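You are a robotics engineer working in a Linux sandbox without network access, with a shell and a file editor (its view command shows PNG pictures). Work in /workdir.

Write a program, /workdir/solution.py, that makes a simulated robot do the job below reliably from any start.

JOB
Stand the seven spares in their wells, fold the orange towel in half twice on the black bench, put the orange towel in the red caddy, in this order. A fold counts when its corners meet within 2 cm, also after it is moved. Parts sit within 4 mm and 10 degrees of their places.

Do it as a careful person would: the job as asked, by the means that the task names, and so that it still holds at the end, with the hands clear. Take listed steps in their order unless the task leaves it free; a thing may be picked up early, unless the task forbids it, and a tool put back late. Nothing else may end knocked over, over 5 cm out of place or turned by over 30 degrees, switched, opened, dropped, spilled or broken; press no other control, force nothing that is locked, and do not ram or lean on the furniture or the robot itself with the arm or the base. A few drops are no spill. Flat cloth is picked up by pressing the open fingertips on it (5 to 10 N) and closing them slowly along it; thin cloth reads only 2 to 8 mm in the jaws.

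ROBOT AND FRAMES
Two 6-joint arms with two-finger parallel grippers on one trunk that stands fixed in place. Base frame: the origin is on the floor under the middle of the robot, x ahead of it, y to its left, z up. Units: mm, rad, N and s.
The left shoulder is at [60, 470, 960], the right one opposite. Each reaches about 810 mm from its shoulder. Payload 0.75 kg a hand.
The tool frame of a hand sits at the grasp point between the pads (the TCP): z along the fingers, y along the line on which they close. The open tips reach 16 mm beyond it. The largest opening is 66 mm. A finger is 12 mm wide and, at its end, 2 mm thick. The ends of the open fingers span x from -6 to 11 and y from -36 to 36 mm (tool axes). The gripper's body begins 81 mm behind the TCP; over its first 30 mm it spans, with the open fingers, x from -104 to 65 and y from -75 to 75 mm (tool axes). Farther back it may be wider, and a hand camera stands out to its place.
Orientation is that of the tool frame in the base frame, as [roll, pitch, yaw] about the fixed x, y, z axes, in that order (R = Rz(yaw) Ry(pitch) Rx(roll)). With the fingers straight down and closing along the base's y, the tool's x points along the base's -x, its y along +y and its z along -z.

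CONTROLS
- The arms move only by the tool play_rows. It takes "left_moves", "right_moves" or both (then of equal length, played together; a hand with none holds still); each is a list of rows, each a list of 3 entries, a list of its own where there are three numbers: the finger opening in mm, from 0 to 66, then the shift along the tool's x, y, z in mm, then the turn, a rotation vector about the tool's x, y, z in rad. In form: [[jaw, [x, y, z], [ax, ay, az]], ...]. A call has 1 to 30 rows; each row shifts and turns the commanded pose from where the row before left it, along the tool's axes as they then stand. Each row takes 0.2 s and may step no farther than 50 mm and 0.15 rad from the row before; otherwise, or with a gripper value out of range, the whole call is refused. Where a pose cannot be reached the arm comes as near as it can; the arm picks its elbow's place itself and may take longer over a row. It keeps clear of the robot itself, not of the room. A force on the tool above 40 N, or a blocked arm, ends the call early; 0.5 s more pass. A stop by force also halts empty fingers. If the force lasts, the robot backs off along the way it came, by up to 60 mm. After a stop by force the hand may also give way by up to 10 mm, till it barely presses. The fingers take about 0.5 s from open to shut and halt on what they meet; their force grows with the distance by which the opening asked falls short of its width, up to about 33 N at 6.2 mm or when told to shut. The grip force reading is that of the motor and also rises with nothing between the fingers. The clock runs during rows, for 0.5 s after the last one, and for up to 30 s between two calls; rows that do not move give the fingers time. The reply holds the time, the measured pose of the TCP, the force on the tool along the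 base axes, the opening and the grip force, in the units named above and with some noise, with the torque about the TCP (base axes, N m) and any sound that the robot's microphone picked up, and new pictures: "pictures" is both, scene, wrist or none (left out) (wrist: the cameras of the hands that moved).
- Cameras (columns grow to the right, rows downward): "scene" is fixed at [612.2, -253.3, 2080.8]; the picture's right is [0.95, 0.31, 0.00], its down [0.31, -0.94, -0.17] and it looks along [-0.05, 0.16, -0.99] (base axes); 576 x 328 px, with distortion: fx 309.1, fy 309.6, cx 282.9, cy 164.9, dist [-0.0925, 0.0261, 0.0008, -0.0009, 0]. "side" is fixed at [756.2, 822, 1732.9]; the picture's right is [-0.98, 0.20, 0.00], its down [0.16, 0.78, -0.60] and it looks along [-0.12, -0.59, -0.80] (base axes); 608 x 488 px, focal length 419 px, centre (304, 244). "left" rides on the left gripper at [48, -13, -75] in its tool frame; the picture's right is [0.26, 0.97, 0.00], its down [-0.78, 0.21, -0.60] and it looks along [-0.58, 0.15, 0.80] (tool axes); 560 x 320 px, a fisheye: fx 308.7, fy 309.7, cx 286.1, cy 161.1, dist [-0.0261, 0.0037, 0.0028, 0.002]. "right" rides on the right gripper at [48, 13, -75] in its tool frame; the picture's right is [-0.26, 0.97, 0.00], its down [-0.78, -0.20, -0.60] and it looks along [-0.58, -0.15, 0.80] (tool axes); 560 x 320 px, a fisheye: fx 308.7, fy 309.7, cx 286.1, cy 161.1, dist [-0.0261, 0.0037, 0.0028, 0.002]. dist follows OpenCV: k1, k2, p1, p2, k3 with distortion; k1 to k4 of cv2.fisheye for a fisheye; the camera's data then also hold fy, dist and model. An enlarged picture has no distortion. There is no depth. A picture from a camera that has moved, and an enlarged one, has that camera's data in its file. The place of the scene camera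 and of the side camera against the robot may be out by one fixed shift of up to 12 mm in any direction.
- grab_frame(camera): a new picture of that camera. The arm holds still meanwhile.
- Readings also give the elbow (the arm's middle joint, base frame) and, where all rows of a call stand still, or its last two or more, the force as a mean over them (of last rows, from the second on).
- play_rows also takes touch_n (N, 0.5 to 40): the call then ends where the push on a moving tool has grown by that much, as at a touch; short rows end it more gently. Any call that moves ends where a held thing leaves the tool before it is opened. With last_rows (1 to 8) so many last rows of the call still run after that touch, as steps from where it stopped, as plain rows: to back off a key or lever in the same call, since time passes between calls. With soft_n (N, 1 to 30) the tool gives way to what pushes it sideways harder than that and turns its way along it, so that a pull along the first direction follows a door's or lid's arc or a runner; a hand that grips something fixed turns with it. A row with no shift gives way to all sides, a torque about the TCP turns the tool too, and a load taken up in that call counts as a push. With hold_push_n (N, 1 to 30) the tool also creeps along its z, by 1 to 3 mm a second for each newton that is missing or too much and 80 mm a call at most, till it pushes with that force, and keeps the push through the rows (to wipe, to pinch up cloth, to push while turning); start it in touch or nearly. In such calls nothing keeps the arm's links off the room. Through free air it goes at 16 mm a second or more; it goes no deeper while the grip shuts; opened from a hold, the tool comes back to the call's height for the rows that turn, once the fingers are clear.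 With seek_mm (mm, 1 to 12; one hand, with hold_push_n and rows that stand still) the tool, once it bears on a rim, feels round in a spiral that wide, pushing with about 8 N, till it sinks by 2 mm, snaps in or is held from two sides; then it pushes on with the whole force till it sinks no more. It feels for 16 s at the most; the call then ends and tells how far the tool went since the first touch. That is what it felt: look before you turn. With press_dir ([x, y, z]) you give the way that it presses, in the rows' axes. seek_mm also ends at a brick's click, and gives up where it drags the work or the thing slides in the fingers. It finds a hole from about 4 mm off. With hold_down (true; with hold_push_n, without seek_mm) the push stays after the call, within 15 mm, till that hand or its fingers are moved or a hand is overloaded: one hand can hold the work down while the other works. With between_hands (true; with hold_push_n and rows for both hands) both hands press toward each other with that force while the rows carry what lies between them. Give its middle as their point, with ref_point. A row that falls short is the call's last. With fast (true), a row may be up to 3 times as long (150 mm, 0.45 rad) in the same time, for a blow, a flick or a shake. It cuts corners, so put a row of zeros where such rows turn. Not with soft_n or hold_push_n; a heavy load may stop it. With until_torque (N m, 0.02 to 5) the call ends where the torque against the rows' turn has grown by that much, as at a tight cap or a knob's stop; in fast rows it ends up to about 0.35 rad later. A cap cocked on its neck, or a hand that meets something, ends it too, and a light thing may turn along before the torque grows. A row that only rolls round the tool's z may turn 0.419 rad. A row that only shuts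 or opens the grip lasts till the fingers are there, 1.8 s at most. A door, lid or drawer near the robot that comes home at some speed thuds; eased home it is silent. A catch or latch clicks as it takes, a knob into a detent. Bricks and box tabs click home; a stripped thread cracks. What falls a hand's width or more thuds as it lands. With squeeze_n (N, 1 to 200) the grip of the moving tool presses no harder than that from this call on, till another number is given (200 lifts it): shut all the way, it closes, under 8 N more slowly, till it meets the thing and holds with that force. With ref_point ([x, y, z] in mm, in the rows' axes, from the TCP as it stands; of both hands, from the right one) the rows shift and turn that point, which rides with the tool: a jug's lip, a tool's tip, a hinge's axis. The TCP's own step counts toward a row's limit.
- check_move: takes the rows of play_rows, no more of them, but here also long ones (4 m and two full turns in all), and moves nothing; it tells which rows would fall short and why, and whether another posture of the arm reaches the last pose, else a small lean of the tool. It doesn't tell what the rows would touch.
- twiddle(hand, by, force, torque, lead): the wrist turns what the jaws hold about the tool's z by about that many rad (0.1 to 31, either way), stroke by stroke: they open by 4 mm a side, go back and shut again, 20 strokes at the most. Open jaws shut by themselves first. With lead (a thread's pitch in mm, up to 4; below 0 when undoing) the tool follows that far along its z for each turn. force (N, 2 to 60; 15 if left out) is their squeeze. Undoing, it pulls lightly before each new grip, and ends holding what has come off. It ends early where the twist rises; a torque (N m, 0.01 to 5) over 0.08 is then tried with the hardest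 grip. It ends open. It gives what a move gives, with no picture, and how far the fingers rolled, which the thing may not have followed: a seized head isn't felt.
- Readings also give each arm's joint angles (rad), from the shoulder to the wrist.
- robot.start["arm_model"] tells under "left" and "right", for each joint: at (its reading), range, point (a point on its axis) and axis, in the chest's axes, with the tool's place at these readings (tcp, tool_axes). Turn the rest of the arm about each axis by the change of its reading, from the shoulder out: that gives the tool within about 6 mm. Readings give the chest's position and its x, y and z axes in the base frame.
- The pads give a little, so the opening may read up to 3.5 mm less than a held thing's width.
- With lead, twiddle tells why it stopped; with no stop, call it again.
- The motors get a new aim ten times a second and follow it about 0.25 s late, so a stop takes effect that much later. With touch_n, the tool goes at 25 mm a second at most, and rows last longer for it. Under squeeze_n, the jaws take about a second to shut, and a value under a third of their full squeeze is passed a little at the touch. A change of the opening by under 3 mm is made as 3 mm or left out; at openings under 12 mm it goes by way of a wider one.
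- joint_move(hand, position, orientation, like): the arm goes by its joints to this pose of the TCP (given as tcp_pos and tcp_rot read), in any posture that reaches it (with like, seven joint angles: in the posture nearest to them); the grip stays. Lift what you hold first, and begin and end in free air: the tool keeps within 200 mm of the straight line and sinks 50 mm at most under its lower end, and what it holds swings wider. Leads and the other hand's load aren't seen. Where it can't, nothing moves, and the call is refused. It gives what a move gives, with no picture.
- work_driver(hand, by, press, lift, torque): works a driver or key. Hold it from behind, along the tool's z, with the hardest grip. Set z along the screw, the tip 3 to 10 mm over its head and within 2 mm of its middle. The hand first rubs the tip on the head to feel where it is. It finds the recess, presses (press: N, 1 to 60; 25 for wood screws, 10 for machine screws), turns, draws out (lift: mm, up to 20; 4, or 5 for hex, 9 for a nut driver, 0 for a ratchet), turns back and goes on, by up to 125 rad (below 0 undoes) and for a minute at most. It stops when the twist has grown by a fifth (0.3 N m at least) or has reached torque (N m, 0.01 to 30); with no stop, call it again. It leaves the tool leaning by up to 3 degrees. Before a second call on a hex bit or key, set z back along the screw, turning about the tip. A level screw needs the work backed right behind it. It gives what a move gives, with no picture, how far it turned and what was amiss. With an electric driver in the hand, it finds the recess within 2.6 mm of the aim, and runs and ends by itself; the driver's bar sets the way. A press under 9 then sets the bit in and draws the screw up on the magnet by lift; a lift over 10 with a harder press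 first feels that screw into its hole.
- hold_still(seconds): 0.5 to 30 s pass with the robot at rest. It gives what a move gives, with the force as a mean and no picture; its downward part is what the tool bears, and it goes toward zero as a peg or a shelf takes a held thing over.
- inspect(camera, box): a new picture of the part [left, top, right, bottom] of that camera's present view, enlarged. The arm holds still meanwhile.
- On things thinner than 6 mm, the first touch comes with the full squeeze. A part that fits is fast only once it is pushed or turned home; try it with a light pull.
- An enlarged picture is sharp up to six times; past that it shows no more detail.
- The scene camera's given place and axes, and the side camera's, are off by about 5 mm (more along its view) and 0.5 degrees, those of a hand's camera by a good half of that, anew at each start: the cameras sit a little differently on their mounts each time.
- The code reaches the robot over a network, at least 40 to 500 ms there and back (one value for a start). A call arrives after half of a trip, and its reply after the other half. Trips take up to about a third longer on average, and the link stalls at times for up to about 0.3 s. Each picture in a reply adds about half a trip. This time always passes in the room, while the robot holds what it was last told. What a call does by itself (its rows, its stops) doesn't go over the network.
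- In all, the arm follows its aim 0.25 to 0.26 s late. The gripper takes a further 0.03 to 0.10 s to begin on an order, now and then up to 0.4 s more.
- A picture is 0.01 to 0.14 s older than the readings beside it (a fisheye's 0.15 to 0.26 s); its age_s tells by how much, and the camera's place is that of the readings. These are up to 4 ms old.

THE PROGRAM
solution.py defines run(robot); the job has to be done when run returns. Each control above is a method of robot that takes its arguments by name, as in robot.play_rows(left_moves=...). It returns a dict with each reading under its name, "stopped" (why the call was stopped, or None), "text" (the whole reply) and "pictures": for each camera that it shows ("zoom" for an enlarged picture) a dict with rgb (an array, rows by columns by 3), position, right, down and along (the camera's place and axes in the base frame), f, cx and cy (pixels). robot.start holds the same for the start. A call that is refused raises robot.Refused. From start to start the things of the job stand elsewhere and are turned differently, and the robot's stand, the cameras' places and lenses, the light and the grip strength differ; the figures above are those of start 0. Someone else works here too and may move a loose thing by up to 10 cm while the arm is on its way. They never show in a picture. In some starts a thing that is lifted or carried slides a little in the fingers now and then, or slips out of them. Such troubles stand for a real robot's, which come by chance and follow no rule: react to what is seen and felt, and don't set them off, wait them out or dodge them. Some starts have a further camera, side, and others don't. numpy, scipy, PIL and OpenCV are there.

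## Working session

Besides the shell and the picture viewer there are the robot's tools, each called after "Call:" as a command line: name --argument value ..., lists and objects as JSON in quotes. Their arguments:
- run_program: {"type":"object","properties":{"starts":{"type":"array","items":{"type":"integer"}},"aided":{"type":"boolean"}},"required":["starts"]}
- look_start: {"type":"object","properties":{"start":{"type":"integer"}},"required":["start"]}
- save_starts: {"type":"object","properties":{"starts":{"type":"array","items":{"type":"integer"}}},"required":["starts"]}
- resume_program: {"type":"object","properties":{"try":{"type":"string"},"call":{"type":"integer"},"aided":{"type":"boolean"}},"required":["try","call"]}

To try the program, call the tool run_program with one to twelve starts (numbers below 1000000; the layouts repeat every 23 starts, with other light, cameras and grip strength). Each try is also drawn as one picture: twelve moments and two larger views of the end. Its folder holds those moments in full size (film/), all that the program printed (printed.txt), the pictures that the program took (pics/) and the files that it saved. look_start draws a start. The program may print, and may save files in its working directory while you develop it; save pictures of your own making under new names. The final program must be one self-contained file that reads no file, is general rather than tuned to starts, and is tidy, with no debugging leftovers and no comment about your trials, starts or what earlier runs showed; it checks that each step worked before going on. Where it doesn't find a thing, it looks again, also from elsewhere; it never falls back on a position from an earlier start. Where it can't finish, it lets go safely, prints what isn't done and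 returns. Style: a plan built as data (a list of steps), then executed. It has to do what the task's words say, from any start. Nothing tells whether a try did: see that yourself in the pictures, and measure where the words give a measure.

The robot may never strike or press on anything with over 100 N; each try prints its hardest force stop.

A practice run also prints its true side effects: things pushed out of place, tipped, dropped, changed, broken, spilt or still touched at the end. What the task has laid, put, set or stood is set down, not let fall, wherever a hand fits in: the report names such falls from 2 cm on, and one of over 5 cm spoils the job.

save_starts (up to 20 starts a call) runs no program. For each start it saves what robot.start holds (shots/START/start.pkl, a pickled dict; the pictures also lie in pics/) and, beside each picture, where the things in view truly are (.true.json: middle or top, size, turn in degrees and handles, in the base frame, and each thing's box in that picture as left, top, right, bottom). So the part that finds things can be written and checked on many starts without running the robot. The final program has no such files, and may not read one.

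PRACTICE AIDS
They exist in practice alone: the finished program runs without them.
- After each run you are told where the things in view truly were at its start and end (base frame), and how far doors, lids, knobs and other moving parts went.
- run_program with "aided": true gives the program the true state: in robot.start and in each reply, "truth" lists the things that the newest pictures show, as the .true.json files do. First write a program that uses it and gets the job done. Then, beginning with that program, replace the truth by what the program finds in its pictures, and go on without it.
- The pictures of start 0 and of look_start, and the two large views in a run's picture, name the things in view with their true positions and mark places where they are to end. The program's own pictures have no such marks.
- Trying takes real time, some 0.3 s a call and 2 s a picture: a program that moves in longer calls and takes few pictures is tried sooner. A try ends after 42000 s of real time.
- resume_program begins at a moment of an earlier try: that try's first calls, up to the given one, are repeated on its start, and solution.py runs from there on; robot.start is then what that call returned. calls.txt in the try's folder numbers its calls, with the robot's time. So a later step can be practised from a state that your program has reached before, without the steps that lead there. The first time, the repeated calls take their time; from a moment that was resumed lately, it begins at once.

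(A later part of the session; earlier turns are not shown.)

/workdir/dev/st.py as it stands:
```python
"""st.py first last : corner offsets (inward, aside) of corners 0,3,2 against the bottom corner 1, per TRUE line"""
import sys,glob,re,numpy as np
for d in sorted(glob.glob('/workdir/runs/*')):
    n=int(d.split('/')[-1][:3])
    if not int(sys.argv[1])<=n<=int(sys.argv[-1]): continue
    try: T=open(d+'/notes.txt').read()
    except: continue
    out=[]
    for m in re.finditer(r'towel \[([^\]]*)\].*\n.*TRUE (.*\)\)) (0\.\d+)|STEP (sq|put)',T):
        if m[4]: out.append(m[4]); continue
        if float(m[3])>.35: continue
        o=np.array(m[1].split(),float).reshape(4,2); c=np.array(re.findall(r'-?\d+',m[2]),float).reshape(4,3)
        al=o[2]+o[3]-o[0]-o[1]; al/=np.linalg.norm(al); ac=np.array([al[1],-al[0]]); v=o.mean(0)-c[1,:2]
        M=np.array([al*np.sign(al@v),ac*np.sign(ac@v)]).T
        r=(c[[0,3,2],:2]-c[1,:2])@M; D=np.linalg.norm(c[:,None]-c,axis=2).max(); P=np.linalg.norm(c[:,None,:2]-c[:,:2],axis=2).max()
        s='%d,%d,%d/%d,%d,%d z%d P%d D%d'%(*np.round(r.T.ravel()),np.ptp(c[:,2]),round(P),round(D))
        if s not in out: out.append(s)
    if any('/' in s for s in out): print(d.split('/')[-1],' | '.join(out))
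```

Call:
run_program --starts '[336,337,338,339,340,341,344,345,346,347,348,349]'

```text
start 336: the program ran to its end; ended at 1081 s after 661 calls; force stops 0; side effects: none; picture: runs/173_start336/film.png
truly, at the start (base frame, mm): grease pot middle [398.0, 328.0, 759.0], turned 32.0 degrees; small descaler bottle middle [536.0, 499.0, 777.0], turned 172.0 degrees; yellow thermostat carton middle [472.0, 599.0, 770.0], turned 177.0 degrees; drain valve middle [461.0, 368.0, 764.0], turned 48.0 degrees; anode rod middle [294.0, 340.0, 784.0], turned -89.0 degrees; sealant stick middle [619.0, 225.0, 771.0], turned 8.0 degrees; blue lamp carton middle [447.0, 537.0, 763.0], turned 163.0 degrees; orange towel middle [422.0, 102.0, 740.0], its own corners [[328.0, -115.0, 738.0], [577.0, -74.0, 741.0], [511.0, 318.0, 738.0], [270.0, 279.0, 738.0]], 96% lying open; black bench top [619.0, 60.0, 736.0], turned -83.0 degrees; red caddy top [530.0, -349.0, 739.0], turned -83.0 degrees; red caddy middle [526.0, -313.0, 750.0], turned -83.0 degrees
truly, at the end (base frame, mm): grease pot middle [651.0, -187.0, 763.0], turned -23.0 degrees; small descaler bottle middle [599.0, -192.0, 781.0], turned 72.0 degrees; yellow thermostat carton middle [550.0, -198.0, 774.0], turned 96.0 degrees; drain valve middle [505.0, -202.0, 767.0], turned -26.0 degrees; anode rod middle [460.0, -208.0, 788.0], turned -128.0 degrees; sealant stick middle [417.0, -213.0, 775.0], turned -28.0 degrees; blue lamp carton middle [373.0, -219.0, 767.0], turned 98.0 degrees; orange towel middle [528.0, -343.0, 751.0], its own corners [[420.0, -306.0, 748.0], [425.0, -307.0, 742.0], [427.0, -307.0, 760.0], [416.0, -307.0, 754.0]], 26% lying open; black bench top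 [619.0, 60.0, 736.0], turned -83.0 degrees; red caddy top [530.0, -349.0, 739.0], turned -83.0 degrees
While trying to stand the drain valve in its well: the drain valve isn't where it was seen
The job is done.

start 337: the program ran to its end; ended at 1169 s after 689 calls; force stops 0; side effects: none; picture: runs/173_start337/film.png
truly, at the start (base frame, mm): grease pot middle [548.0, 589.0, 755.0], turned -31.0 degrees; small descaler bottle middle [595.0, 360.0, 773.0], turned -78.0 degrees; yellow thermostat carton middle [412.0, 525.0, 766.0], turned 11.0 degrees; drain valve middle [259.0, 412.0, 759.0], turned 122.0 degrees; anode rod middle [277.0, 484.0, 779.0], turned -101.0 degrees; sealant stick middle [393.0, 338.0, 767.0], turned 38.0 degrees; blue lamp carton middle [329.0, 410.0, 758.0], turned 105.0 degrees; orange towel middle [441.0, 66.0, 736.0], its own corners [[328.0, -143.0, 734.0], [580.0, -123.0, 736.0], [548.0, 273.0, 734.0], [304.0, 255.0, 734.0]], 95% lying open; black bench top [549.0, 47.0, 731.0], turned -86.0 degrees; red caddy top [439.0, -356.0, 735.0], turned -86.0 degrees; red caddy middle [436.0, -320.0, 746.0], turned -86.0 degrees
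truly, at the end (base frame, mm): grease pot middle [569.0, -200.0, 759.0], turned -149.0 degrees; small descaler bottle middle [515.0, -203.0, 777.0], turned -150.0 degrees; yellow thermostat carton middle [467.0, -208.0, 770.0], turned 94.0 degrees; drain valve middle [420.0, -210.0, 763.0], turned -85.0 degrees; anode rod middle [375.0, -212.0, 783.0], turned 134.0 degrees; sealant stick middle [334.0, -215.0, 771.0], turned -42.0 degrees; blue lamp carton middle [288.0, -218.0, 762.0], turned 4.0 degrees; orange towel middle [439.0, -349.0, 747.0], its own corners [[337.0, -305.0, 744.0], [339.0, -304.0, 738.0], [337.0, -314.0, 756.0], [322.0, -318.0, 749.0]], 27% lying open; black bench top [549.0, 47.0, 731.0], turned -86.0 degrees; red caddy top [439.0, -356.0, 735.0], turned -86.0 degrees
While trying to stand the thermostat carton in its well: the left hand lost its hold
The job is done.

start 338: the program ran to its end; ended at 1276 s after 788 calls; force stops 0; side effects: none; picture: runs/173_start338/film.png
truly, at the start (base frame, mm): grease pot middle [526.0, 411.0, 764.0], turned 21.0 degrees; small descaler bottle middle [477.0, 337.0, 782.0], turned 155.0 degrees; yellow thermostat carton middle [586.0, 277.0, 775.0], turned 13.0 degrees; drain valve middle [336.0, 286.0, 768.0], turned -19.0 degrees; anode rod middle [386.0, 355.0, 789.0], turned -59.0 degrees; sealant stick middle [493.0, 263.0, 776.0], turned -97.0 degrees; blue lamp carton middle [386.0, 251.0, 768.0], turned -53.0 degrees; orange towel middle [482.0, -49.0, 745.0], its own corners [[363.0, -254.0, 743.0], [616.0, -242.0, 745.0], [596.0, 156.0, 743.0], [352.0, 145.0, 743.0]], 97% lying open; black bench top [612.0, -85.0, 740.0], turned -94.0 degrees; red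 caddy top [450.0, -471.0, 744.0], turned -94.0 degrees; red caddy middle [452.0, -435.0, 755.0], turned -94.0 degrees
truly, at the end (base frame, mm): grease pot middle [599.0, -335.0, 768.0], turned -41.0 degrees; small descaler bottle middle [546.0, -330.0, 786.0], turned 163.0 degrees; yellow thermostat carton middle [497.0, -326.0, 779.0], turned -94.0 degrees; drain valve middle [453.0, -323.0, 772.0], turned -107.0 degrees; anode rod middle [408.0, -319.0, 793.0], turned -62.0 degrees; sealant stick middle [364.0, -316.0, 780.0], turned -171.0 degrees; blue lamp carton middle [319.0, -313.0, 772.0], turned -94.0 degrees; orange towel middle [448.0, -466.0, 756.0], its own corners [[346.0, -410.0, 753.0], [352.0, -410.0, 747.0], [356.0, -418.0, 767.0], [347.0, -417.0, 760.0]], 26% lying open; black bench top [612.0, -85.0, 740.0], turned -94.0 degrees; red caddy top [449.0, -469.0, 744.0], turned -94.0 degrees
While trying to stand the thermostat carton in its well: the thermostat carton didn't go into its well
The job is done.

start 339: the program ran to its end; ended at 1325 s after 673 calls; force stops 0; side effects: none; picture: runs/173_start339/film.png
truly, at the start (base frame, mm): grease pot middle [552.0, 302.0, 755.0], turned -140.0 degrees; small descaler bottle middle [655.0, 334.0, 773.0], turned 134.0 degrees; yellow thermostat carton middle [291.0, 328.0, 766.0], turned 167.0 degrees; drain valve middle [283.0, 494.0, 759.0], turned -38.0 degrees; anode rod middle [440.0, 411.0, 779.0], turned -90.0 degrees; sealant stick middle [350.0, 363.0, 767.0], turned -79.0 degrees; blue lamp carton middle [420.0, 305.0, 758.0], turned 10.0 degrees; orange towel middle [441.0, 38.0, 736.0], its own corners [[326.0, -169.0, 734.0], [578.0,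 -152.0, 736.0], [550.0, 245.0, 734.0], [307.0, 229.0, 734.0]], 97% lying open; black bench top [592.0, 18.0, 731.0], turned -89.0 degrees; red caddy top [463.0, -379.0, 735.0], turned -89.0 degrees; red caddy middle [462.0, -343.0, 746.0], turned -89.0 degrees; rumpled blue t-shirt middle [498.0, 1052.0, 740.0], its own corners (two of the hem, then the upper outer ends) [[639.0, 1285.0, 733.0], [501.0, 1467.0, 733.0], [286.0, 1044.0, 738.0], [655.0, 715.0, 732.0]], the middle of its top edge [310.0, 846.0, 733.0], 53% lying open
truly, at the end (base frame, mm): grease pot middle [600.0, -230.0, 759.0], turned 131.0 degrees; small descaler bottle middle [547.0, -232.0, 777.0], turned 77.0 degrees; yellow thermostat carton middle [499.0, -233.0, 770.0], turned 91.0 degrees; drain valve middle [452.0, -233.0, 763.0], turned 91.0 degrees; anode rod middle [407.0, -232.0, 783.0], turned -164.0 degrees; sealant stick middle [364.0, -233.0, 771.0], turned -177.0 degrees; blue lamp carton middle [319.0, -233.0, 762.0], turned -88.0 degrees; orange towel middle [462.0, -374.0, 746.0], its own corners [[360.0, -327.0, 743.0], [359.0, -330.0, 738.0], [365.0, -345.0, 756.0], [351.0, -345.0, 751.0]], 27% lying open; black bench top [592.0, 18.0, 731.0], turned -89.0 degrees; red caddy top [463.0, -379.0, 735.0], turned -89.0 degrees
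While trying to fold the towel in half along its length: the fingers hold the towel off its middle
The job is done.

start 340: the program ran to its end; ended at 1089 s after 647 calls; force stops 0; side effects: none; picture: runs/173_start340/film.png
truly, at the start (base frame, mm): grease pot middle [275.0, 309.0, 768.0], turned 30.0 degrees; small descaler bottle middle [410.0, 282.0, 786.0], turned -123.0 degrees; yellow thermostat carton middle [614.0, 379.0, 779.0], turned 113.0 degrees; drain valve middle [499.0, 349.0, 772.0], turned 36.0 degrees; anode rod middle [373.0, 412.0, 793.0], turned -57.0 degrees; sealant stick middle [589.0, 477.0, 780.0], turned -57.0 degrees; blue lamp carton middle [559.0, 413.0, 772.0], turned -156.0 degrees; orange towel middle [461.0, 39.0, 749.0], its own corners [[296.0, -131.0, 747.0], [544.0, -180.0, 749.0], [621.0, 210.0, 747.0], [381.0, 258.0, 747.0]], 97% lying open; black bench top [568.0, -21.0, 744.0], turned -94.0 degrees; red caddy top [407.0, -407.0, 748.0], turned -94.0 degrees; red caddy middle [409.0, -371.0, 759.0], turned -94.0 degrees
truly, at the end (base frame, mm): grease pot middle [556.0, -269.0, 772.0], turned -1.0 degrees; small descaler bottle middle [502.0, -265.0, 790.0], turned -176.0 degrees; yellow thermostat carton middle [455.0, -263.0, 783.0], turned 86.0 degrees; drain valve middle [409.0, -259.0, 776.0], turned -37.0 degrees; anode rod middle [364.0, -257.0, 797.0], turned -131.0 degrees; sealant stick middle [321.0, -254.0, 784.0], turned -137.0 degrees; blue lamp carton middle [276.0, -250.0, 776.0], turned 88.0 degrees; orange towel middle [405.0, -403.0, 760.0], its own corners [[306.0, -355.0, 757.0], [303.0, -356.0, 751.0], [312.0, -352.0, 769.0], [297.0, -359.0, 767.0]],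 26% lying open; black bench top [568.0, -21.0, 744.0], turned -94.0 degrees; red caddy top [407.0, -407.0, 748.0], turned -94.0 degrees; red caddy middle [409.0, -371.0, 759.0], turned -94.0 degrees
The job is done.

start 341: the program ran to its end; ended at 986 s after 623 calls; force stops 0; side effects: none; picture: runs/173_start341/film.png
truly, at the start (base frame, mm): grease pot middle [622.0, 350.0, 757.0], turned 98.0 degrees; small descaler bottle middle [346.0, 362.0, 775.0], turned 58.0 degrees; yellow thermostat carton middle [492.0, 305.0, 768.0], turned -144.0 degrees; drain valve middle [408.0, 294.0, 761.0], turned -60.0 degrees; anode rod middle [404.0, 416.0, 781.0], turned -100.0 degrees; sealant stick middle [730.0, 275.0, 769.0], turned 158.0 degrees; blue lamp carton middle [509.0, 367.0, 760.0], turned -144.0 degrees; orange towel middle [454.0, 7.0, 738.0], its own corners [[295.0, -169.0, 736.0], [544.0, -209.0, 738.0], [607.0, 184.0, 736.0], [366.0, 223.0, 736.0]], 97% lying open; black bench top [608.0, -71.0, 733.0], turned -95.0 degrees; red caddy top [441.0, -454.0, 737.0], turned -95.0 degrees; red caddy middle [444.0, -418.0, 748.0], turned -95.0 degrees
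truly, at the end (base frame, mm): grease pot middle [592.0, -318.0, 761.0], turned 4.0 degrees; small descaler bottle middle [538.0, -313.0, 779.0], turned 7.0 degrees; yellow thermostat carton middle [490.0, -311.0, 772.0], turned 85.0 degrees; drain valve middle [445.0, -307.0, 765.0], turned -155.0 degrees; anode rod middle [398.0, -304.0, 785.0], turned -147.0 degrees; sealant stick middle [357.0, -300.0, 773.0], turned 88.0 degrees; blue lamp carton middle [312.0, -297.0, 764.0], turned 176.0 degrees; orange towel middle [438.0, -451.0, 749.0], its own corners [[340.0, -394.0, 746.0], [344.0, -394.0, 740.0], [344.0, -401.0, 759.0], [339.0, -398.0, 754.0]], 26% lying open; black bench top [608.0, -71.0, 733.0], turned -95.0 degrees; red caddy top [441.0, -454.0, 737.0], turned -95.0 degrees
While trying to stand the drain valve in its well: the right hand lost its hold
The job is done.

start 344: the program ran to its end; ended at 1082 s after 615 calls; force stops 0; side effects: none; picture: runs/173_start344/film.png
truly, at the start (base frame, mm): grease pot middle [652.0, 312.0, 759.0], turned -127.0 degrees; small descaler bottle middle [694.0, 390.0, 777.0], turned 124.0 degrees; yellow thermostat carton middle [451.0, 408.0, 770.0], turned -94.0 degrees; drain valve middle [582.0, 460.0, 763.0], turned 62.0 degrees; anode rod middle [539.0, 402.0, 784.0], turned -84.0 degrees; sealant stick middle [496.0, 313.0, 771.0], turned 121.0 degrees; blue lamp carton middle [417.0, 506.0, 763.0], turned -98.0 degrees; orange towel middle [464.0, 3.0, 740.0], its own corners [[330.0, -192.0, 738.0], [583.0, -199.0, 741.0], [593.0, 199.0, 738.0], [349.0, 206.0, 738.0]], 97% lying open; black bench top [649.0, -23.0, 735.0], turned -89.0 degrees; red caddy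 top [520.0, -421.0, 739.0], turned -89.0 degrees; rumpled blue t-shirt middle [552.0, 1011.0, 745.0], its own corners (two of the hem, then the upper outer ends) [[691.0, 1245.0, 737.0], [553.0, 1425.0, 738.0], [339.0, 1002.0, 742.0], [709.0, 674.0, 736.0]], the middle of its top edge [364.0, 804.0, 737.0], 53% lying open
truly, at the end (base frame, mm): grease pot middle [658.0, -271.0, 763.0], turned 177.0 degrees; small descaler bottle middle [604.0, -271.0, 781.0], turned 49.0 degrees; yellow thermostat carton middle [557.0, -273.0, 774.0], turned -90.0 degrees; drain valve middle [510.0, -272.0, 767.0], turned -61.0 degrees; anode rod middle [465.0, -272.0, 788.0], turned -138.0 degrees; sealant stick middle [422.0, -273.0, 775.0], turned 56.0 degrees; blue lamp carton middle [376.0, -274.0, 767.0], turned -180.0 degrees; orange towel middle [515.0, -415.0, 751.0], its own corners [[410.0, -372.0, 748.0], [416.0, -370.0, 742.0], [416.0, -380.0, 761.0], [409.0, -378.0, 756.0]], 27% lying open; black bench top [649.0, -23.0, 735.0], turned -89.0 degrees; red caddy top [519.0, -419.0, 739.0], turned -90.0 degrees
While trying to put the towel in the caddy: the towel doesn't lie folded in the caddy
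Stopped: the towel isn't folded. Not done: put the towel in the caddy; square the towel's corners in the caddy; check that the spares still stand in their wells.

start 345: the program ran to its end; ended at 1138 s after 615 calls; force stops 0; side effects: none; picture: runs/173_start345/film.png
truly, at the start (base frame, mm): grease pot middle [616.0, 389.0, 765.0], turned 169.0 degrees; small descaler bottle middle [665.0, 169.0, 783.0], turned -12.0 degrees; yellow thermostat carton middle [484.0, 342.0, 776.0], turned 51.0 degrees; drain valve middle [375.0, 391.0, 769.0], turned 23.0 degrees; anode rod middle [540.0, 325.0, 790.0], turned -77.0 degrees; sealant stick middle [389.0, 493.0, 777.0], turned 89.0 degrees; blue lamp carton middle [492.0, 274.0, 769.0], turned 52.0 degrees; orange towel middle [505.0, 7.0, 746.0], its own corners [[385.0, -198.0, 744.0], [638.0, -187.0, 747.0], [619.0, 211.0, 744.0], [375.0, 200.0, 744.0]], 97% lying open; black bench top [664.0, -25.0, 741.0], turned -92.0 degrees; red caddy top [513.0, -415.0, 745.0], turned -92.0 degrees
truly, at the end (base frame, mm): grease pot middle [659.0, -274.0, 769.0], turned 95.0 degrees; small descaler bottle middle [605.0, -271.0, 787.0], turned -45.0 degrees; yellow thermostat carton middle [558.0, -270.0, 780.0], turned -92.0 degrees; drain valve middle [511.0, -267.0, 773.0], turned -71.0 degrees; anode rod middle [467.0, -266.0, 794.0], turned -126.0 degrees; sealant stick middle [423.0, -264.0, 781.0], turned -31.0 degrees; blue lamp carton middle [378.0, -262.0, 773.0], turned -1.0 degrees; orange towel middle [508.0, -407.0, 757.0], its own corners [[412.0, -349.0, 754.0], [415.0, -347.0, 748.0], [415.0, -356.0, 766.0], [402.0, -359.0, 761.0]], 27% lying open; black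 bench top [664.0, -25.0, 741.0], turned -92.0 degrees; red caddy top [513.0, -415.0, 745.0], turned -92.0 degrees
The job is done.

start 346: the program ran to its end; ended at 1076 s after 682 calls; force stops 0; side effects: none; picture: runs/173_start346/film.png
truly, at the start (base frame, mm): grease pot middle [610.0, 338.0, 762.0], turned 177.0 degrees; small descaler bottle middle [305.0, 315.0, 780.0], turned -118.0 degrees; yellow thermostat carton middle [424.0, 337.0, 773.0], turned -13.0 degrees; drain valve middle [415.0, 518.0, 766.0], turned 112.0 degrees; anode rod middle [431.0, 416.0, 787.0], turned -47.0 degrees; sealant stick middle [583.0, 497.0, 774.0], turned -133.0 degrees; blue lamp carton middle [466.0, 515.0, 766.0], turned 95.0 degrees; orange towel middle [422.0, 80.0, 743.0], its own corners [[326.0, -136.0, 741.0], [576.0, -98.0, 743.0], [514.0, 295.0, 741.0], [272.0, 259.0, 741.0]], 97% lying open; black bench top [631.0, 43.0, 738.0], turned -85.0 degrees; red caddy top [530.0, -363.0, 742.0], turned -85.0 degrees; red caddy middle [527.0, -327.0, 753.0], turned -85.0 degrees
truly, at the end (base frame, mm): grease pot middle [656.0, -205.0, 766.0], turned 91.0 degrees; small descaler bottle middle [602.0, -211.0, 784.0], turned 173.0 degrees; yellow thermostat carton middle [556.0, -214.0, 777.0], turned -85.0 degrees; drain valve middle [510.0, -219.0, 770.0], turned 17.0 degrees; anode rod middle [465.0, -223.0, 791.0], turned -116.0 degrees; sealant stick middle [422.0, -227.0, 778.0], turned 142.0 degrees; blue lamp carton middle [378.0, -230.0, 770.0], turned 5.0 degrees; orange towel middle [528.0, -359.0, 754.0], its own corners [[418.0, -322.0, 751.0], [426.0, -326.0, 745.0], [425.0, -323.0, 765.0], [419.0, -322.0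, 758.0]], 26% lying open; black bench top [631.0, 43.0, 738.0], turned -85.0 degrees; red caddy top [531.0, -365.0, 742.0], turned -85.0 degrees
While trying to fold the towel in half along its length: the fingers hold the towel off its middle
The job is done.

start 347: the program ran to its end; ended at 1190 s after 630 calls; force stops 0; side effects: none; picture: runs/173_start347/film.png
truly, at the start (base frame, mm): grease pot middle [649.0, 457.0, 758.0], turned 80.0 degrees; small descaler bottle middle [382.0, 475.0, 776.0], turned -34.0 degrees; yellow thermostat carton middle [567.0, 262.0, 769.0], turned 150.0 degrees; drain valve middle [553.0, 511.0, 762.0], turned 113.0 degrees; anode rod middle [487.0, 321.0, 782.0], turned -52.0 degrees; sealant stick middle [404.0, 341.0, 770.0], turned 81.0 degrees; blue lamp carton middle [269.0, 275.0, 761.0], turned -91.0 degrees; orange towel middle [452.0, 12.0, 739.0], its own corners [[325.0, -189.0, 737.0], [578.0, -186.0, 739.0], [573.0, 212.0, 737.0], [329.0, 210.0, 737.0]], 98% lying open; black bench top [579.0, -23.0, 734.0], turned -91.0 degrees; red caddy top [434.0, -415.0, 738.0], turned -91.0 degrees; red caddy middle [435.0, -379.0, 749.0], turned -91.0 degrees
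truly, at the end (base frame, mm): grease pot middle [577.0, -271.0, 762.0], turned -12.0 degrees; small descaler bottle middle [524.0, -269.0, 780.0], turned -95.0 degrees; yellow thermostat carton middle [475.0, -269.0, 773.0], turned 88.0 degrees; drain valve middle [428.0, -268.0, 766.0], turned -30.0 degrees; anode rod middle [385.0, -266.0, 786.0], turned -115.0 degrees; sealant stick middle [342.0, -266.0, 774.0], turned -3.0 degrees; blue lamp carton middle [297.0, -264.0, 765.0], turned 0.0 degrees; orange towel middle [435.0, -411.0, 749.0], its own corners [[328.0, -358.0, 747.0], [337.0, -358.0, 741.0], [338.0, -366.0, 759.0], [331.0, -363.0, 754.0]], 27% lying open; black bench top [579.0, -23.0, 734.0], turned -91.0 degrees; red caddy top [434.0, -415.0, 738.0], turned -91.0 degrees
The job is done.

start 348: the program ran to its end; ended at 1107 s after 659 calls; force stops 0; side effects: none; picture: runs/173_start348/film.png
truly, at the start (base frame, mm): grease pot middle [379.0, 482.0, 758.0], turned -90.0 degrees; small descaler bottle middle [553.0, 282.0, 776.0], turned -37.0 degrees; yellow thermostat carton middle [680.0, 249.0, 769.0], turned -58.0 degrees; drain valve middle [676.0, 334.0, 762.0], turned 17.0 degrees; anode rod middle [475.0, 347.0, 783.0], turned -121.0 degrees; sealant stick middle [421.0, 428.0, 770.0], turned -96.0 degrees; blue lamp carton middle [394.0, 297.0, 762.0], turned 23.0 degrees; orange towel middle [459.0, 49.0, 739.0], its own corners [[358.0, -165.0, 737.0], [608.0, -132.0, 739.0], [555.0, 262.0, 737.0], [313.0, 231.0, 737.0]], 97% lying open; black bench top [593.0, -2.0, 734.0], turned -92.0 degrees; red caddy top [445.0, -394.0, 738.0], turned -92.0 degrees; red caddy middle [446.0, -358.0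, 749.0], turned -92.0 degrees
truly, at the end (base frame, mm): grease pot middle [589.0, -250.0, 762.0], turned 177.0 degrees; small descaler bottle middle [536.0, -249.0, 780.0], turned -83.0 degrees; yellow thermostat carton middle [488.0, -248.0, 773.0], turned -90.0 degrees; drain valve middle [441.0, -246.0, 766.0], turned -61.0 degrees; anode rod middle [397.0, -244.0, 787.0], turned 165.0 degrees; sealant stick middle [353.0, -243.0, 774.0], turned 156.0 degrees; blue lamp carton middle [309.0, -241.0, 766.0], turned -1.0 degrees; orange towel middle [443.0, -385.0, 750.0], its own corners [[339.0, -333.0, 747.0], [345.0, -333.0, 741.0], [345.0, -345.0, 759.0], [340.0, -339.0, 754.0]], 26% lying open; black bench top [593.0, -2.0, 734.0], turned -92.0 degrees; red caddy top [445.0, -393.0, 738.0], turned -92.0 degrees
The job is done.

start 349: the program ran to its end; ended at 935 s after 611 calls; force stops 0; side effects: none; picture: runs/173_start349/film.png
truly, at the start (base frame, mm): grease pot middle [420.0, 323.0, 763.0], turned 46.0 degrees; small descaler bottle middle [289.0, 490.0, 781.0], turned 40.0 degrees; yellow thermostat carton middle [391.0, 439.0, 774.0], turned 123.0 degrees; drain valve middle [294.0, 571.0, 767.0], turned 87.0 degrees; anode rod middle [275.0, 391.0, 788.0], turned -94.0 degrees; sealant stick middle [702.0, 420.0, 775.0], turned -34.0 degrees; blue lamp carton middle [572.0, 433.0, 767.0], turned 19.0 degrees; orange towel middle [449.0, 48.0, 744.0], its own corners [[339.0, -162.0, 742.0], [591.0, -139.0, 744.0], [554.0, 257.0, 742.0], [311.0, 236.0, 742.0]], 97% lying open; black bench top [588.0, 26.0, 739.0], turned -89.0 degrees; red caddy top [459.0, -372.0, 743.0], turned -89.0 degrees; red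 caddy middle [459.0, -336.0, 754.0], turned -89.0 degrees
truly, at the end (base frame, mm): grease pot middle [596.0, -222.0, 767.0], turned -29.0 degrees; small descaler bottle middle [542.0, -223.0, 785.0], turned -95.0 degrees; yellow thermostat carton middle [495.0, -225.0, 778.0], turned -89.0 degrees; drain valve middle [447.0, -225.0, 771.0], turned -109.0 degrees; anode rod middle [403.0, -225.0, 792.0], turned -105.0 degrees; sealant stick middle [361.0, -226.0, 779.0], turned -106.0 degrees; blue lamp carton middle [316.0, -226.0, 771.0], turned -89.0 degrees; orange towel middle [452.0, -369.0, 755.0], its own corners [[354.0, -310.0, 752.0], [356.0, -311.0, 746.0], [361.0, -317.0, 764.0], [349.0, -320.0, 759.0]], 27% lying open; black bench top [588.0, 26.0, 739.0], turned -89.0 degrees; red caddy top [460.0, -372.0, 743.0], turned -89.0 degrees
The job is done.
```

```bash
cd /workdir; python3 dev/st.py 173; ls runs/173_start344 runs/173_start344/pics | tail -20; tail -12 runs/173_start344/calls.txt | cut -c1-200
```

```text
626_zoom.json
626_zoom.png
627_scene.json
627_scene.png
628_zoom.json
628_zoom.png
630_right.json
630_right.png
637_right.json
637_right.png
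649_scene.json
649_scene.png
650_zoom.json
650_zoom.png
653_zoom.json
653_zoom.png
654_scene.json
654_scene.png
655_zoom.json
655_zoom.png
604 1066.3 s play_rows
605 1068.6 s play_rows
606 1074.8 s play_rows
607 1075.0 s grab_frame
608 1075.5 s inspect
609 1077.1 s play_rows
610 1078.4 s play_rows
611 1078.6 s inspect
612 1078.9 s grab_frame
613 1079.4 s inspect
614 1081.0 s play_rows
615 1082.3 s play_rows
```

View /workdir/runs/173_start344/film.png

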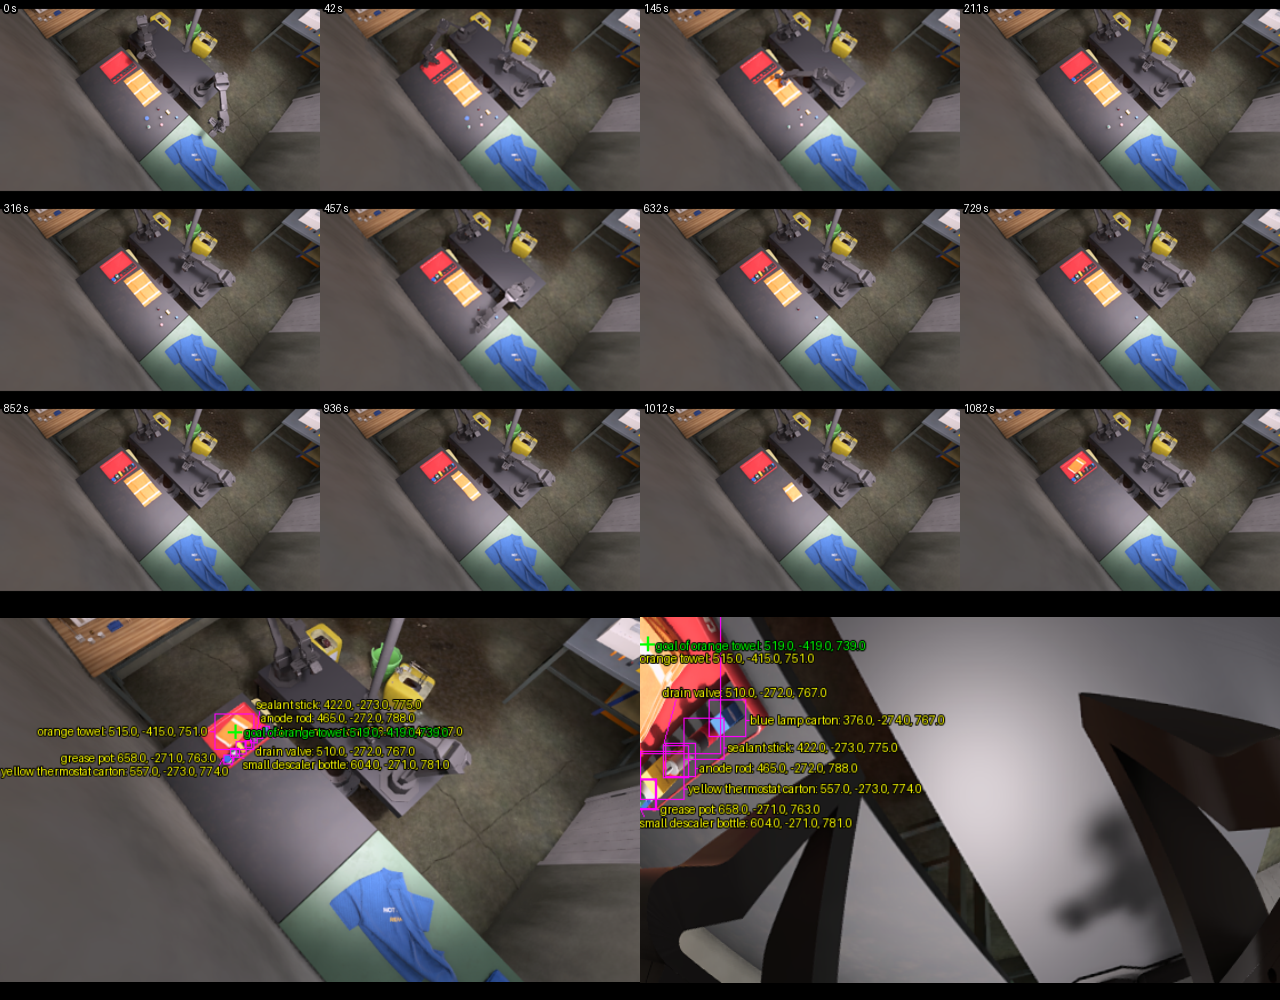

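View /workdir/runs/173_start344/pics/655_zoom.png

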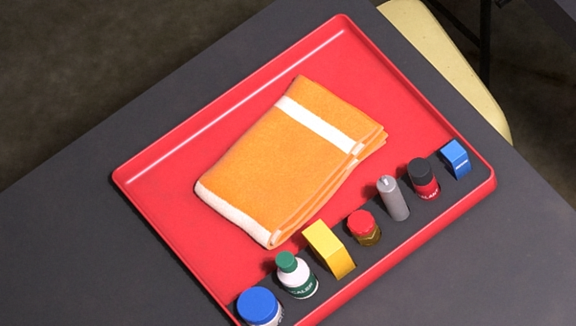

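```bash
cd /workdir; cat src/80_scene.py; cat dev/st.py; ls runs/173_start344
```

```text
# ---------------------------------------------------------------- the workplace

class Workplace:
    """What is known of the bench and the things on it."""

    def __init__(self, robot):
        self.rig = Rig(robot)
        self.survey, self.arms = self.rig.survey, self.rig.arms
        self.stand = Outline.rectangle(Pose(), 2 * (self.arms[0].link.shoulder + STAND)[:2] + [0, 110])
        self.caddy_key = self.top = self.towel = None
        self.spares, self.seated = {}, set()
        self.verified = set()  # the spares that were told from the others from close by
        self.misses, self.bad_spots = [], []
        self.hop = self.held = self.as_taken = None
        self.attempt, self.dice = 0, np.random.default_rng(0)
        self.pinch_trim = collections.Counter()  # how far beyond the towel's middle line each hand aims
        self.turned_corners = False  # whether a lone hand has begun to halve the towel
        self.hems = [43.0, 61.0]  # how far from the towel's left and right end its first stripe lies
        self.lower_end = None  # where the lower layers of the twice folded towel end

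    @property
    def bench(self):
        return self.survey.bench

    @property
    def caddy(self):
        return self.survey.landmark(self.caddy_key)

    @property
    def one_handed(self):
        return len(self.arms) == 1

    def dither(self, size):
        """Nothing at a step's first try, and something of about this size at later ones, so that they differ."""
        return self.dice.uniform(-size, size) * min(self.attempt, 3)


def caddy_corners(pose):
    return pose(np.column_stack([CORNER_SIGNS * CADDY_HALF, np.full(4, CADDY_RIM / 2)]))


def find_caddy(work):
    """Finds the caddy, and by it the bench's height, from overhead."""
    rig = work.rig
    for _ in range(3):
        rig.park(*rig.arms)
        for rough in spot_caddy(rig.look())[:3]:
            view = rig.zoom(caddy_corners(rough), margin=30)
            ray = np.append(unit(rough.p - view.pose.p), np.zeros(3))
            fit = fit_caddy(view, rough, np.column_stack([loose(6, 6, 0, 0.01, 0.03), 40 * ray]))
            if fit.score > 0.45 - 0.02 * len(work.seated):
                work.caddy_key = work.survey.new_landmark(fit.pose)
                work.survey.add(work.caddy_key, fit)
                return
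    raise Unfinished("the red caddy was not found")


def check_caddy(work):
    """Looks from overhead whether the caddy is still in its place, and finds it anew if not."""
    work.rig.park(*work.rig.arms)
    fit = Fit(work.rig.zoom(caddy_corners(work.caddy), margin=30), caddy_edges, work.caddy, loose(3, 3, spin=0.01))
    if fit.score < 0.25 or fit.strain > 1.5:
        note("caddy moved", fit.score, fit.strain)
        find_caddy(work)


def find_bench(work):
    """Finds the bench's top, which arms reach it, and the towel on it."""
    work.top = spot_bench(work.rig.look(), work.caddy, work.stand)
    work.arms = [arm for arm in work.rig.arms if work.top.depth(arm.link.shoulder) > -600]
    find_towel(work)


def find_towel(work):
    """Finds the towel's outline from overhead."""
    rig = work.rig
    for _ in range(3):
        rig.park(*rig.arms)
        work.top = Outline([at_height(corner, work.bench) for corner in work.top.corners])
        rough = spot_towel(rig.look(), work.top)
        if rough:
            work.towel = spot_towel(rig.zoom(rough.corners, margin=60), work.top) or rough
            tag(what="towel", corners=work.towel.corners)
            note("towel", work.towel.corners[:, :2].ravel(), work.towel.length, work.towel.widths, work.towel.misfit)
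            return
    raise Unfinished("the orange towel was not found")


def sight_caddy(work, view):
    """Fits the caddy in a picture and, where that works, improves the calibration by it."""
    fit = fit_caddy(view, work.caddy, work.survey.freedom(view, work.caddy.p, work.caddy_key))
    good = fit.score > 0.45 - 0.02 * len(work.seated) and fit.share > 0.12 and fit.strain < 6
    note("caddy", view.source[0], fit.score, fit.share, fit.strain, good)
    if good:
        work.survey.add(work.caddy_key, fit)
    return good


def aimed(arm, eye, target, roll=0.0):
    """The tool pose that puts the hand's camera at eye with the target showing between the fingertips."""
    sight = arm.mount.R @ unit([0.0, -0.2, 1.0])
    wanted = unit(target - eye)
    R = hand_axes(heading(wanted))
    axis = np.cross(R @ sight, wanted)
    R = turn(wanted * roll) @ turn(unit(axis) * math.asin(length(axis))) @ R
    return Pose(eye - R @ arm.mount.p, R)


def calibration_pose(work, arm, target, steepest):
    """The reachable view of a target that tells most about the arm, or else the one that looks down most steeply."""
    survey, bearing = work.survey, heading(target - arm.link.shoulder)
    best = (-np.inf, None)
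    for swing, radius, height, roll in itertools.product(
            (-0.9, -0.45, 0, 0.45, 0.9), (220, 330, 440, 540), (230, 320, 410), (-0.7, 0, 0.7)):
        eye = at_height(arm.link.shoulder + radius * level(bearing + swing), work.bench + height)
        pose = aimed(arm, eye, target, roll)
        steepness = height / length(target - eye)
        if arm.ease(pose) < 0.1 or steepness < 0.38 or not in_free_air(work, arm, pose):
            continue
        slope = survey.slope((arm.name, arm.link.inverse(pose), arm.mount), eye)[:, :survey.blocks["mount", "scene"].start]
        spread = slope @ survey.spread[:slope.shape[1], :slope.shape[1]] @ slope.T
        gain = np.linalg.slogdet(spread + survey.JITTER)[1] - length(target - eye) / 500
        best = max(best, (min(steepness, 0.85) - abs(roll) - abs(swing) if steepest else gain, pose), key=lambda b: b[0])
    return best[1]


def in_free_air(work, arm, pose):
    """Whether a hand at this pose is well clear of the bench's things, the robot's stand and the other arm's rest."""
    others = [other.rest_pose().p for other in work.rig.arms if other is not arm]
    over_stand = pose.p[0] < 260 and abs(pose.p[1]) < 700
    return (pose.p[2] > work.bench + (200 if over_stand else 145) and length((pose.p - others[0])[:2]) > 330
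            and length((pose.p - arm.link.shoulder)[:2]) > 200)


def calibrate(work, arm, count=6):
    """Looks at the caddy from several sides to learn the arm's joint offsets and its camera's mount."""
    rig, views, good = work.rig, [], 0
    while good < count and len(views) < count + 4:
        target = work.caddy([0, 60 - 7 * len(views), RACK_TOP])
        with contextlib.suppress(Mishap):
            rig.swing(arm, calibration_pose(work, arm, target, steepest=not views), rest=2)
        far = length(arm.pose.p - target) > 400
        views.append(rig.zoom(caddy_corners(work.caddy), arm, 40 if good else 90) if far else rig.look(arm))
        good += sight_caddy(work, views[-1])
    if sum(sight_caddy(work, work.survey.withdraw(view)) for view in views) < 4:
        raise Mishap(f"the {arm.name} hand's camera can't make out the caddy")


def calibrate_arms(work):
    check_caddy(work)
    for arm in sorted(work.arms, key=lambda arm: arm.radius(work.caddy.p)):
        calibrate(work, arm)
        work.rig.park(arm)


"""st.py first last : corner offsets (inward, aside) of corners 0,3,2 against the bottom corner 1, per TRUE line"""
import sys,glob,re,numpy as np
for d in sorted(glob.glob('/workdir/runs/*')):
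    n=int(d.split('/')[-1][:3])
    if not int(sys.argv[1])<=n<=int(sys.argv[-1]): continue
    try: T=open(d+'/notes.txt').read()
    except: continue
    out=[]
    for m in re.finditer(r'towel \[([^\]]*)\].*\n.*TRUE (.*\)\)) (0\.\d+)|STEP (sq|put)',T):
        if m[4]: out.append(m[4]); continue
        if float(m[3])>.35: continue
        o=np.array(m[1].split(),float).reshape(4,2); c=np.array(re.findall(r'-?\d+',m[2]),float).reshape(4,3)
        al=o[2]+o[3]-o[0]-o[1]; al/=np.linalg.norm(al); ac=np.array([al[1],-al[0]]); v=o.mean(0)-c[1,:2]
        M=np.array([al*np.sign(al@v),ac*np.sign(ac@v)]).T
        r=(c[[0,3,2],:2]-c[1,:2])@M; D=np.linalg.norm(c[:,None]-c,axis=2).max(); P=np.linalg.norm(c[:,None,:2]-c[:,:2],axis=2).max()
        s='%d,%d,%d/%d,%d,%d z%d P%d D%d'%(*np.round(r.T.ravel()),np.ptp(c[:,2]),round(P),round(D))
        if s not in out: out.append(s)
    if any('/' in s for s in out): print(d.split('/')[-1],' | '.join(out))
calls.txt
film
film.png
pics
printed.txt
solution.py
```

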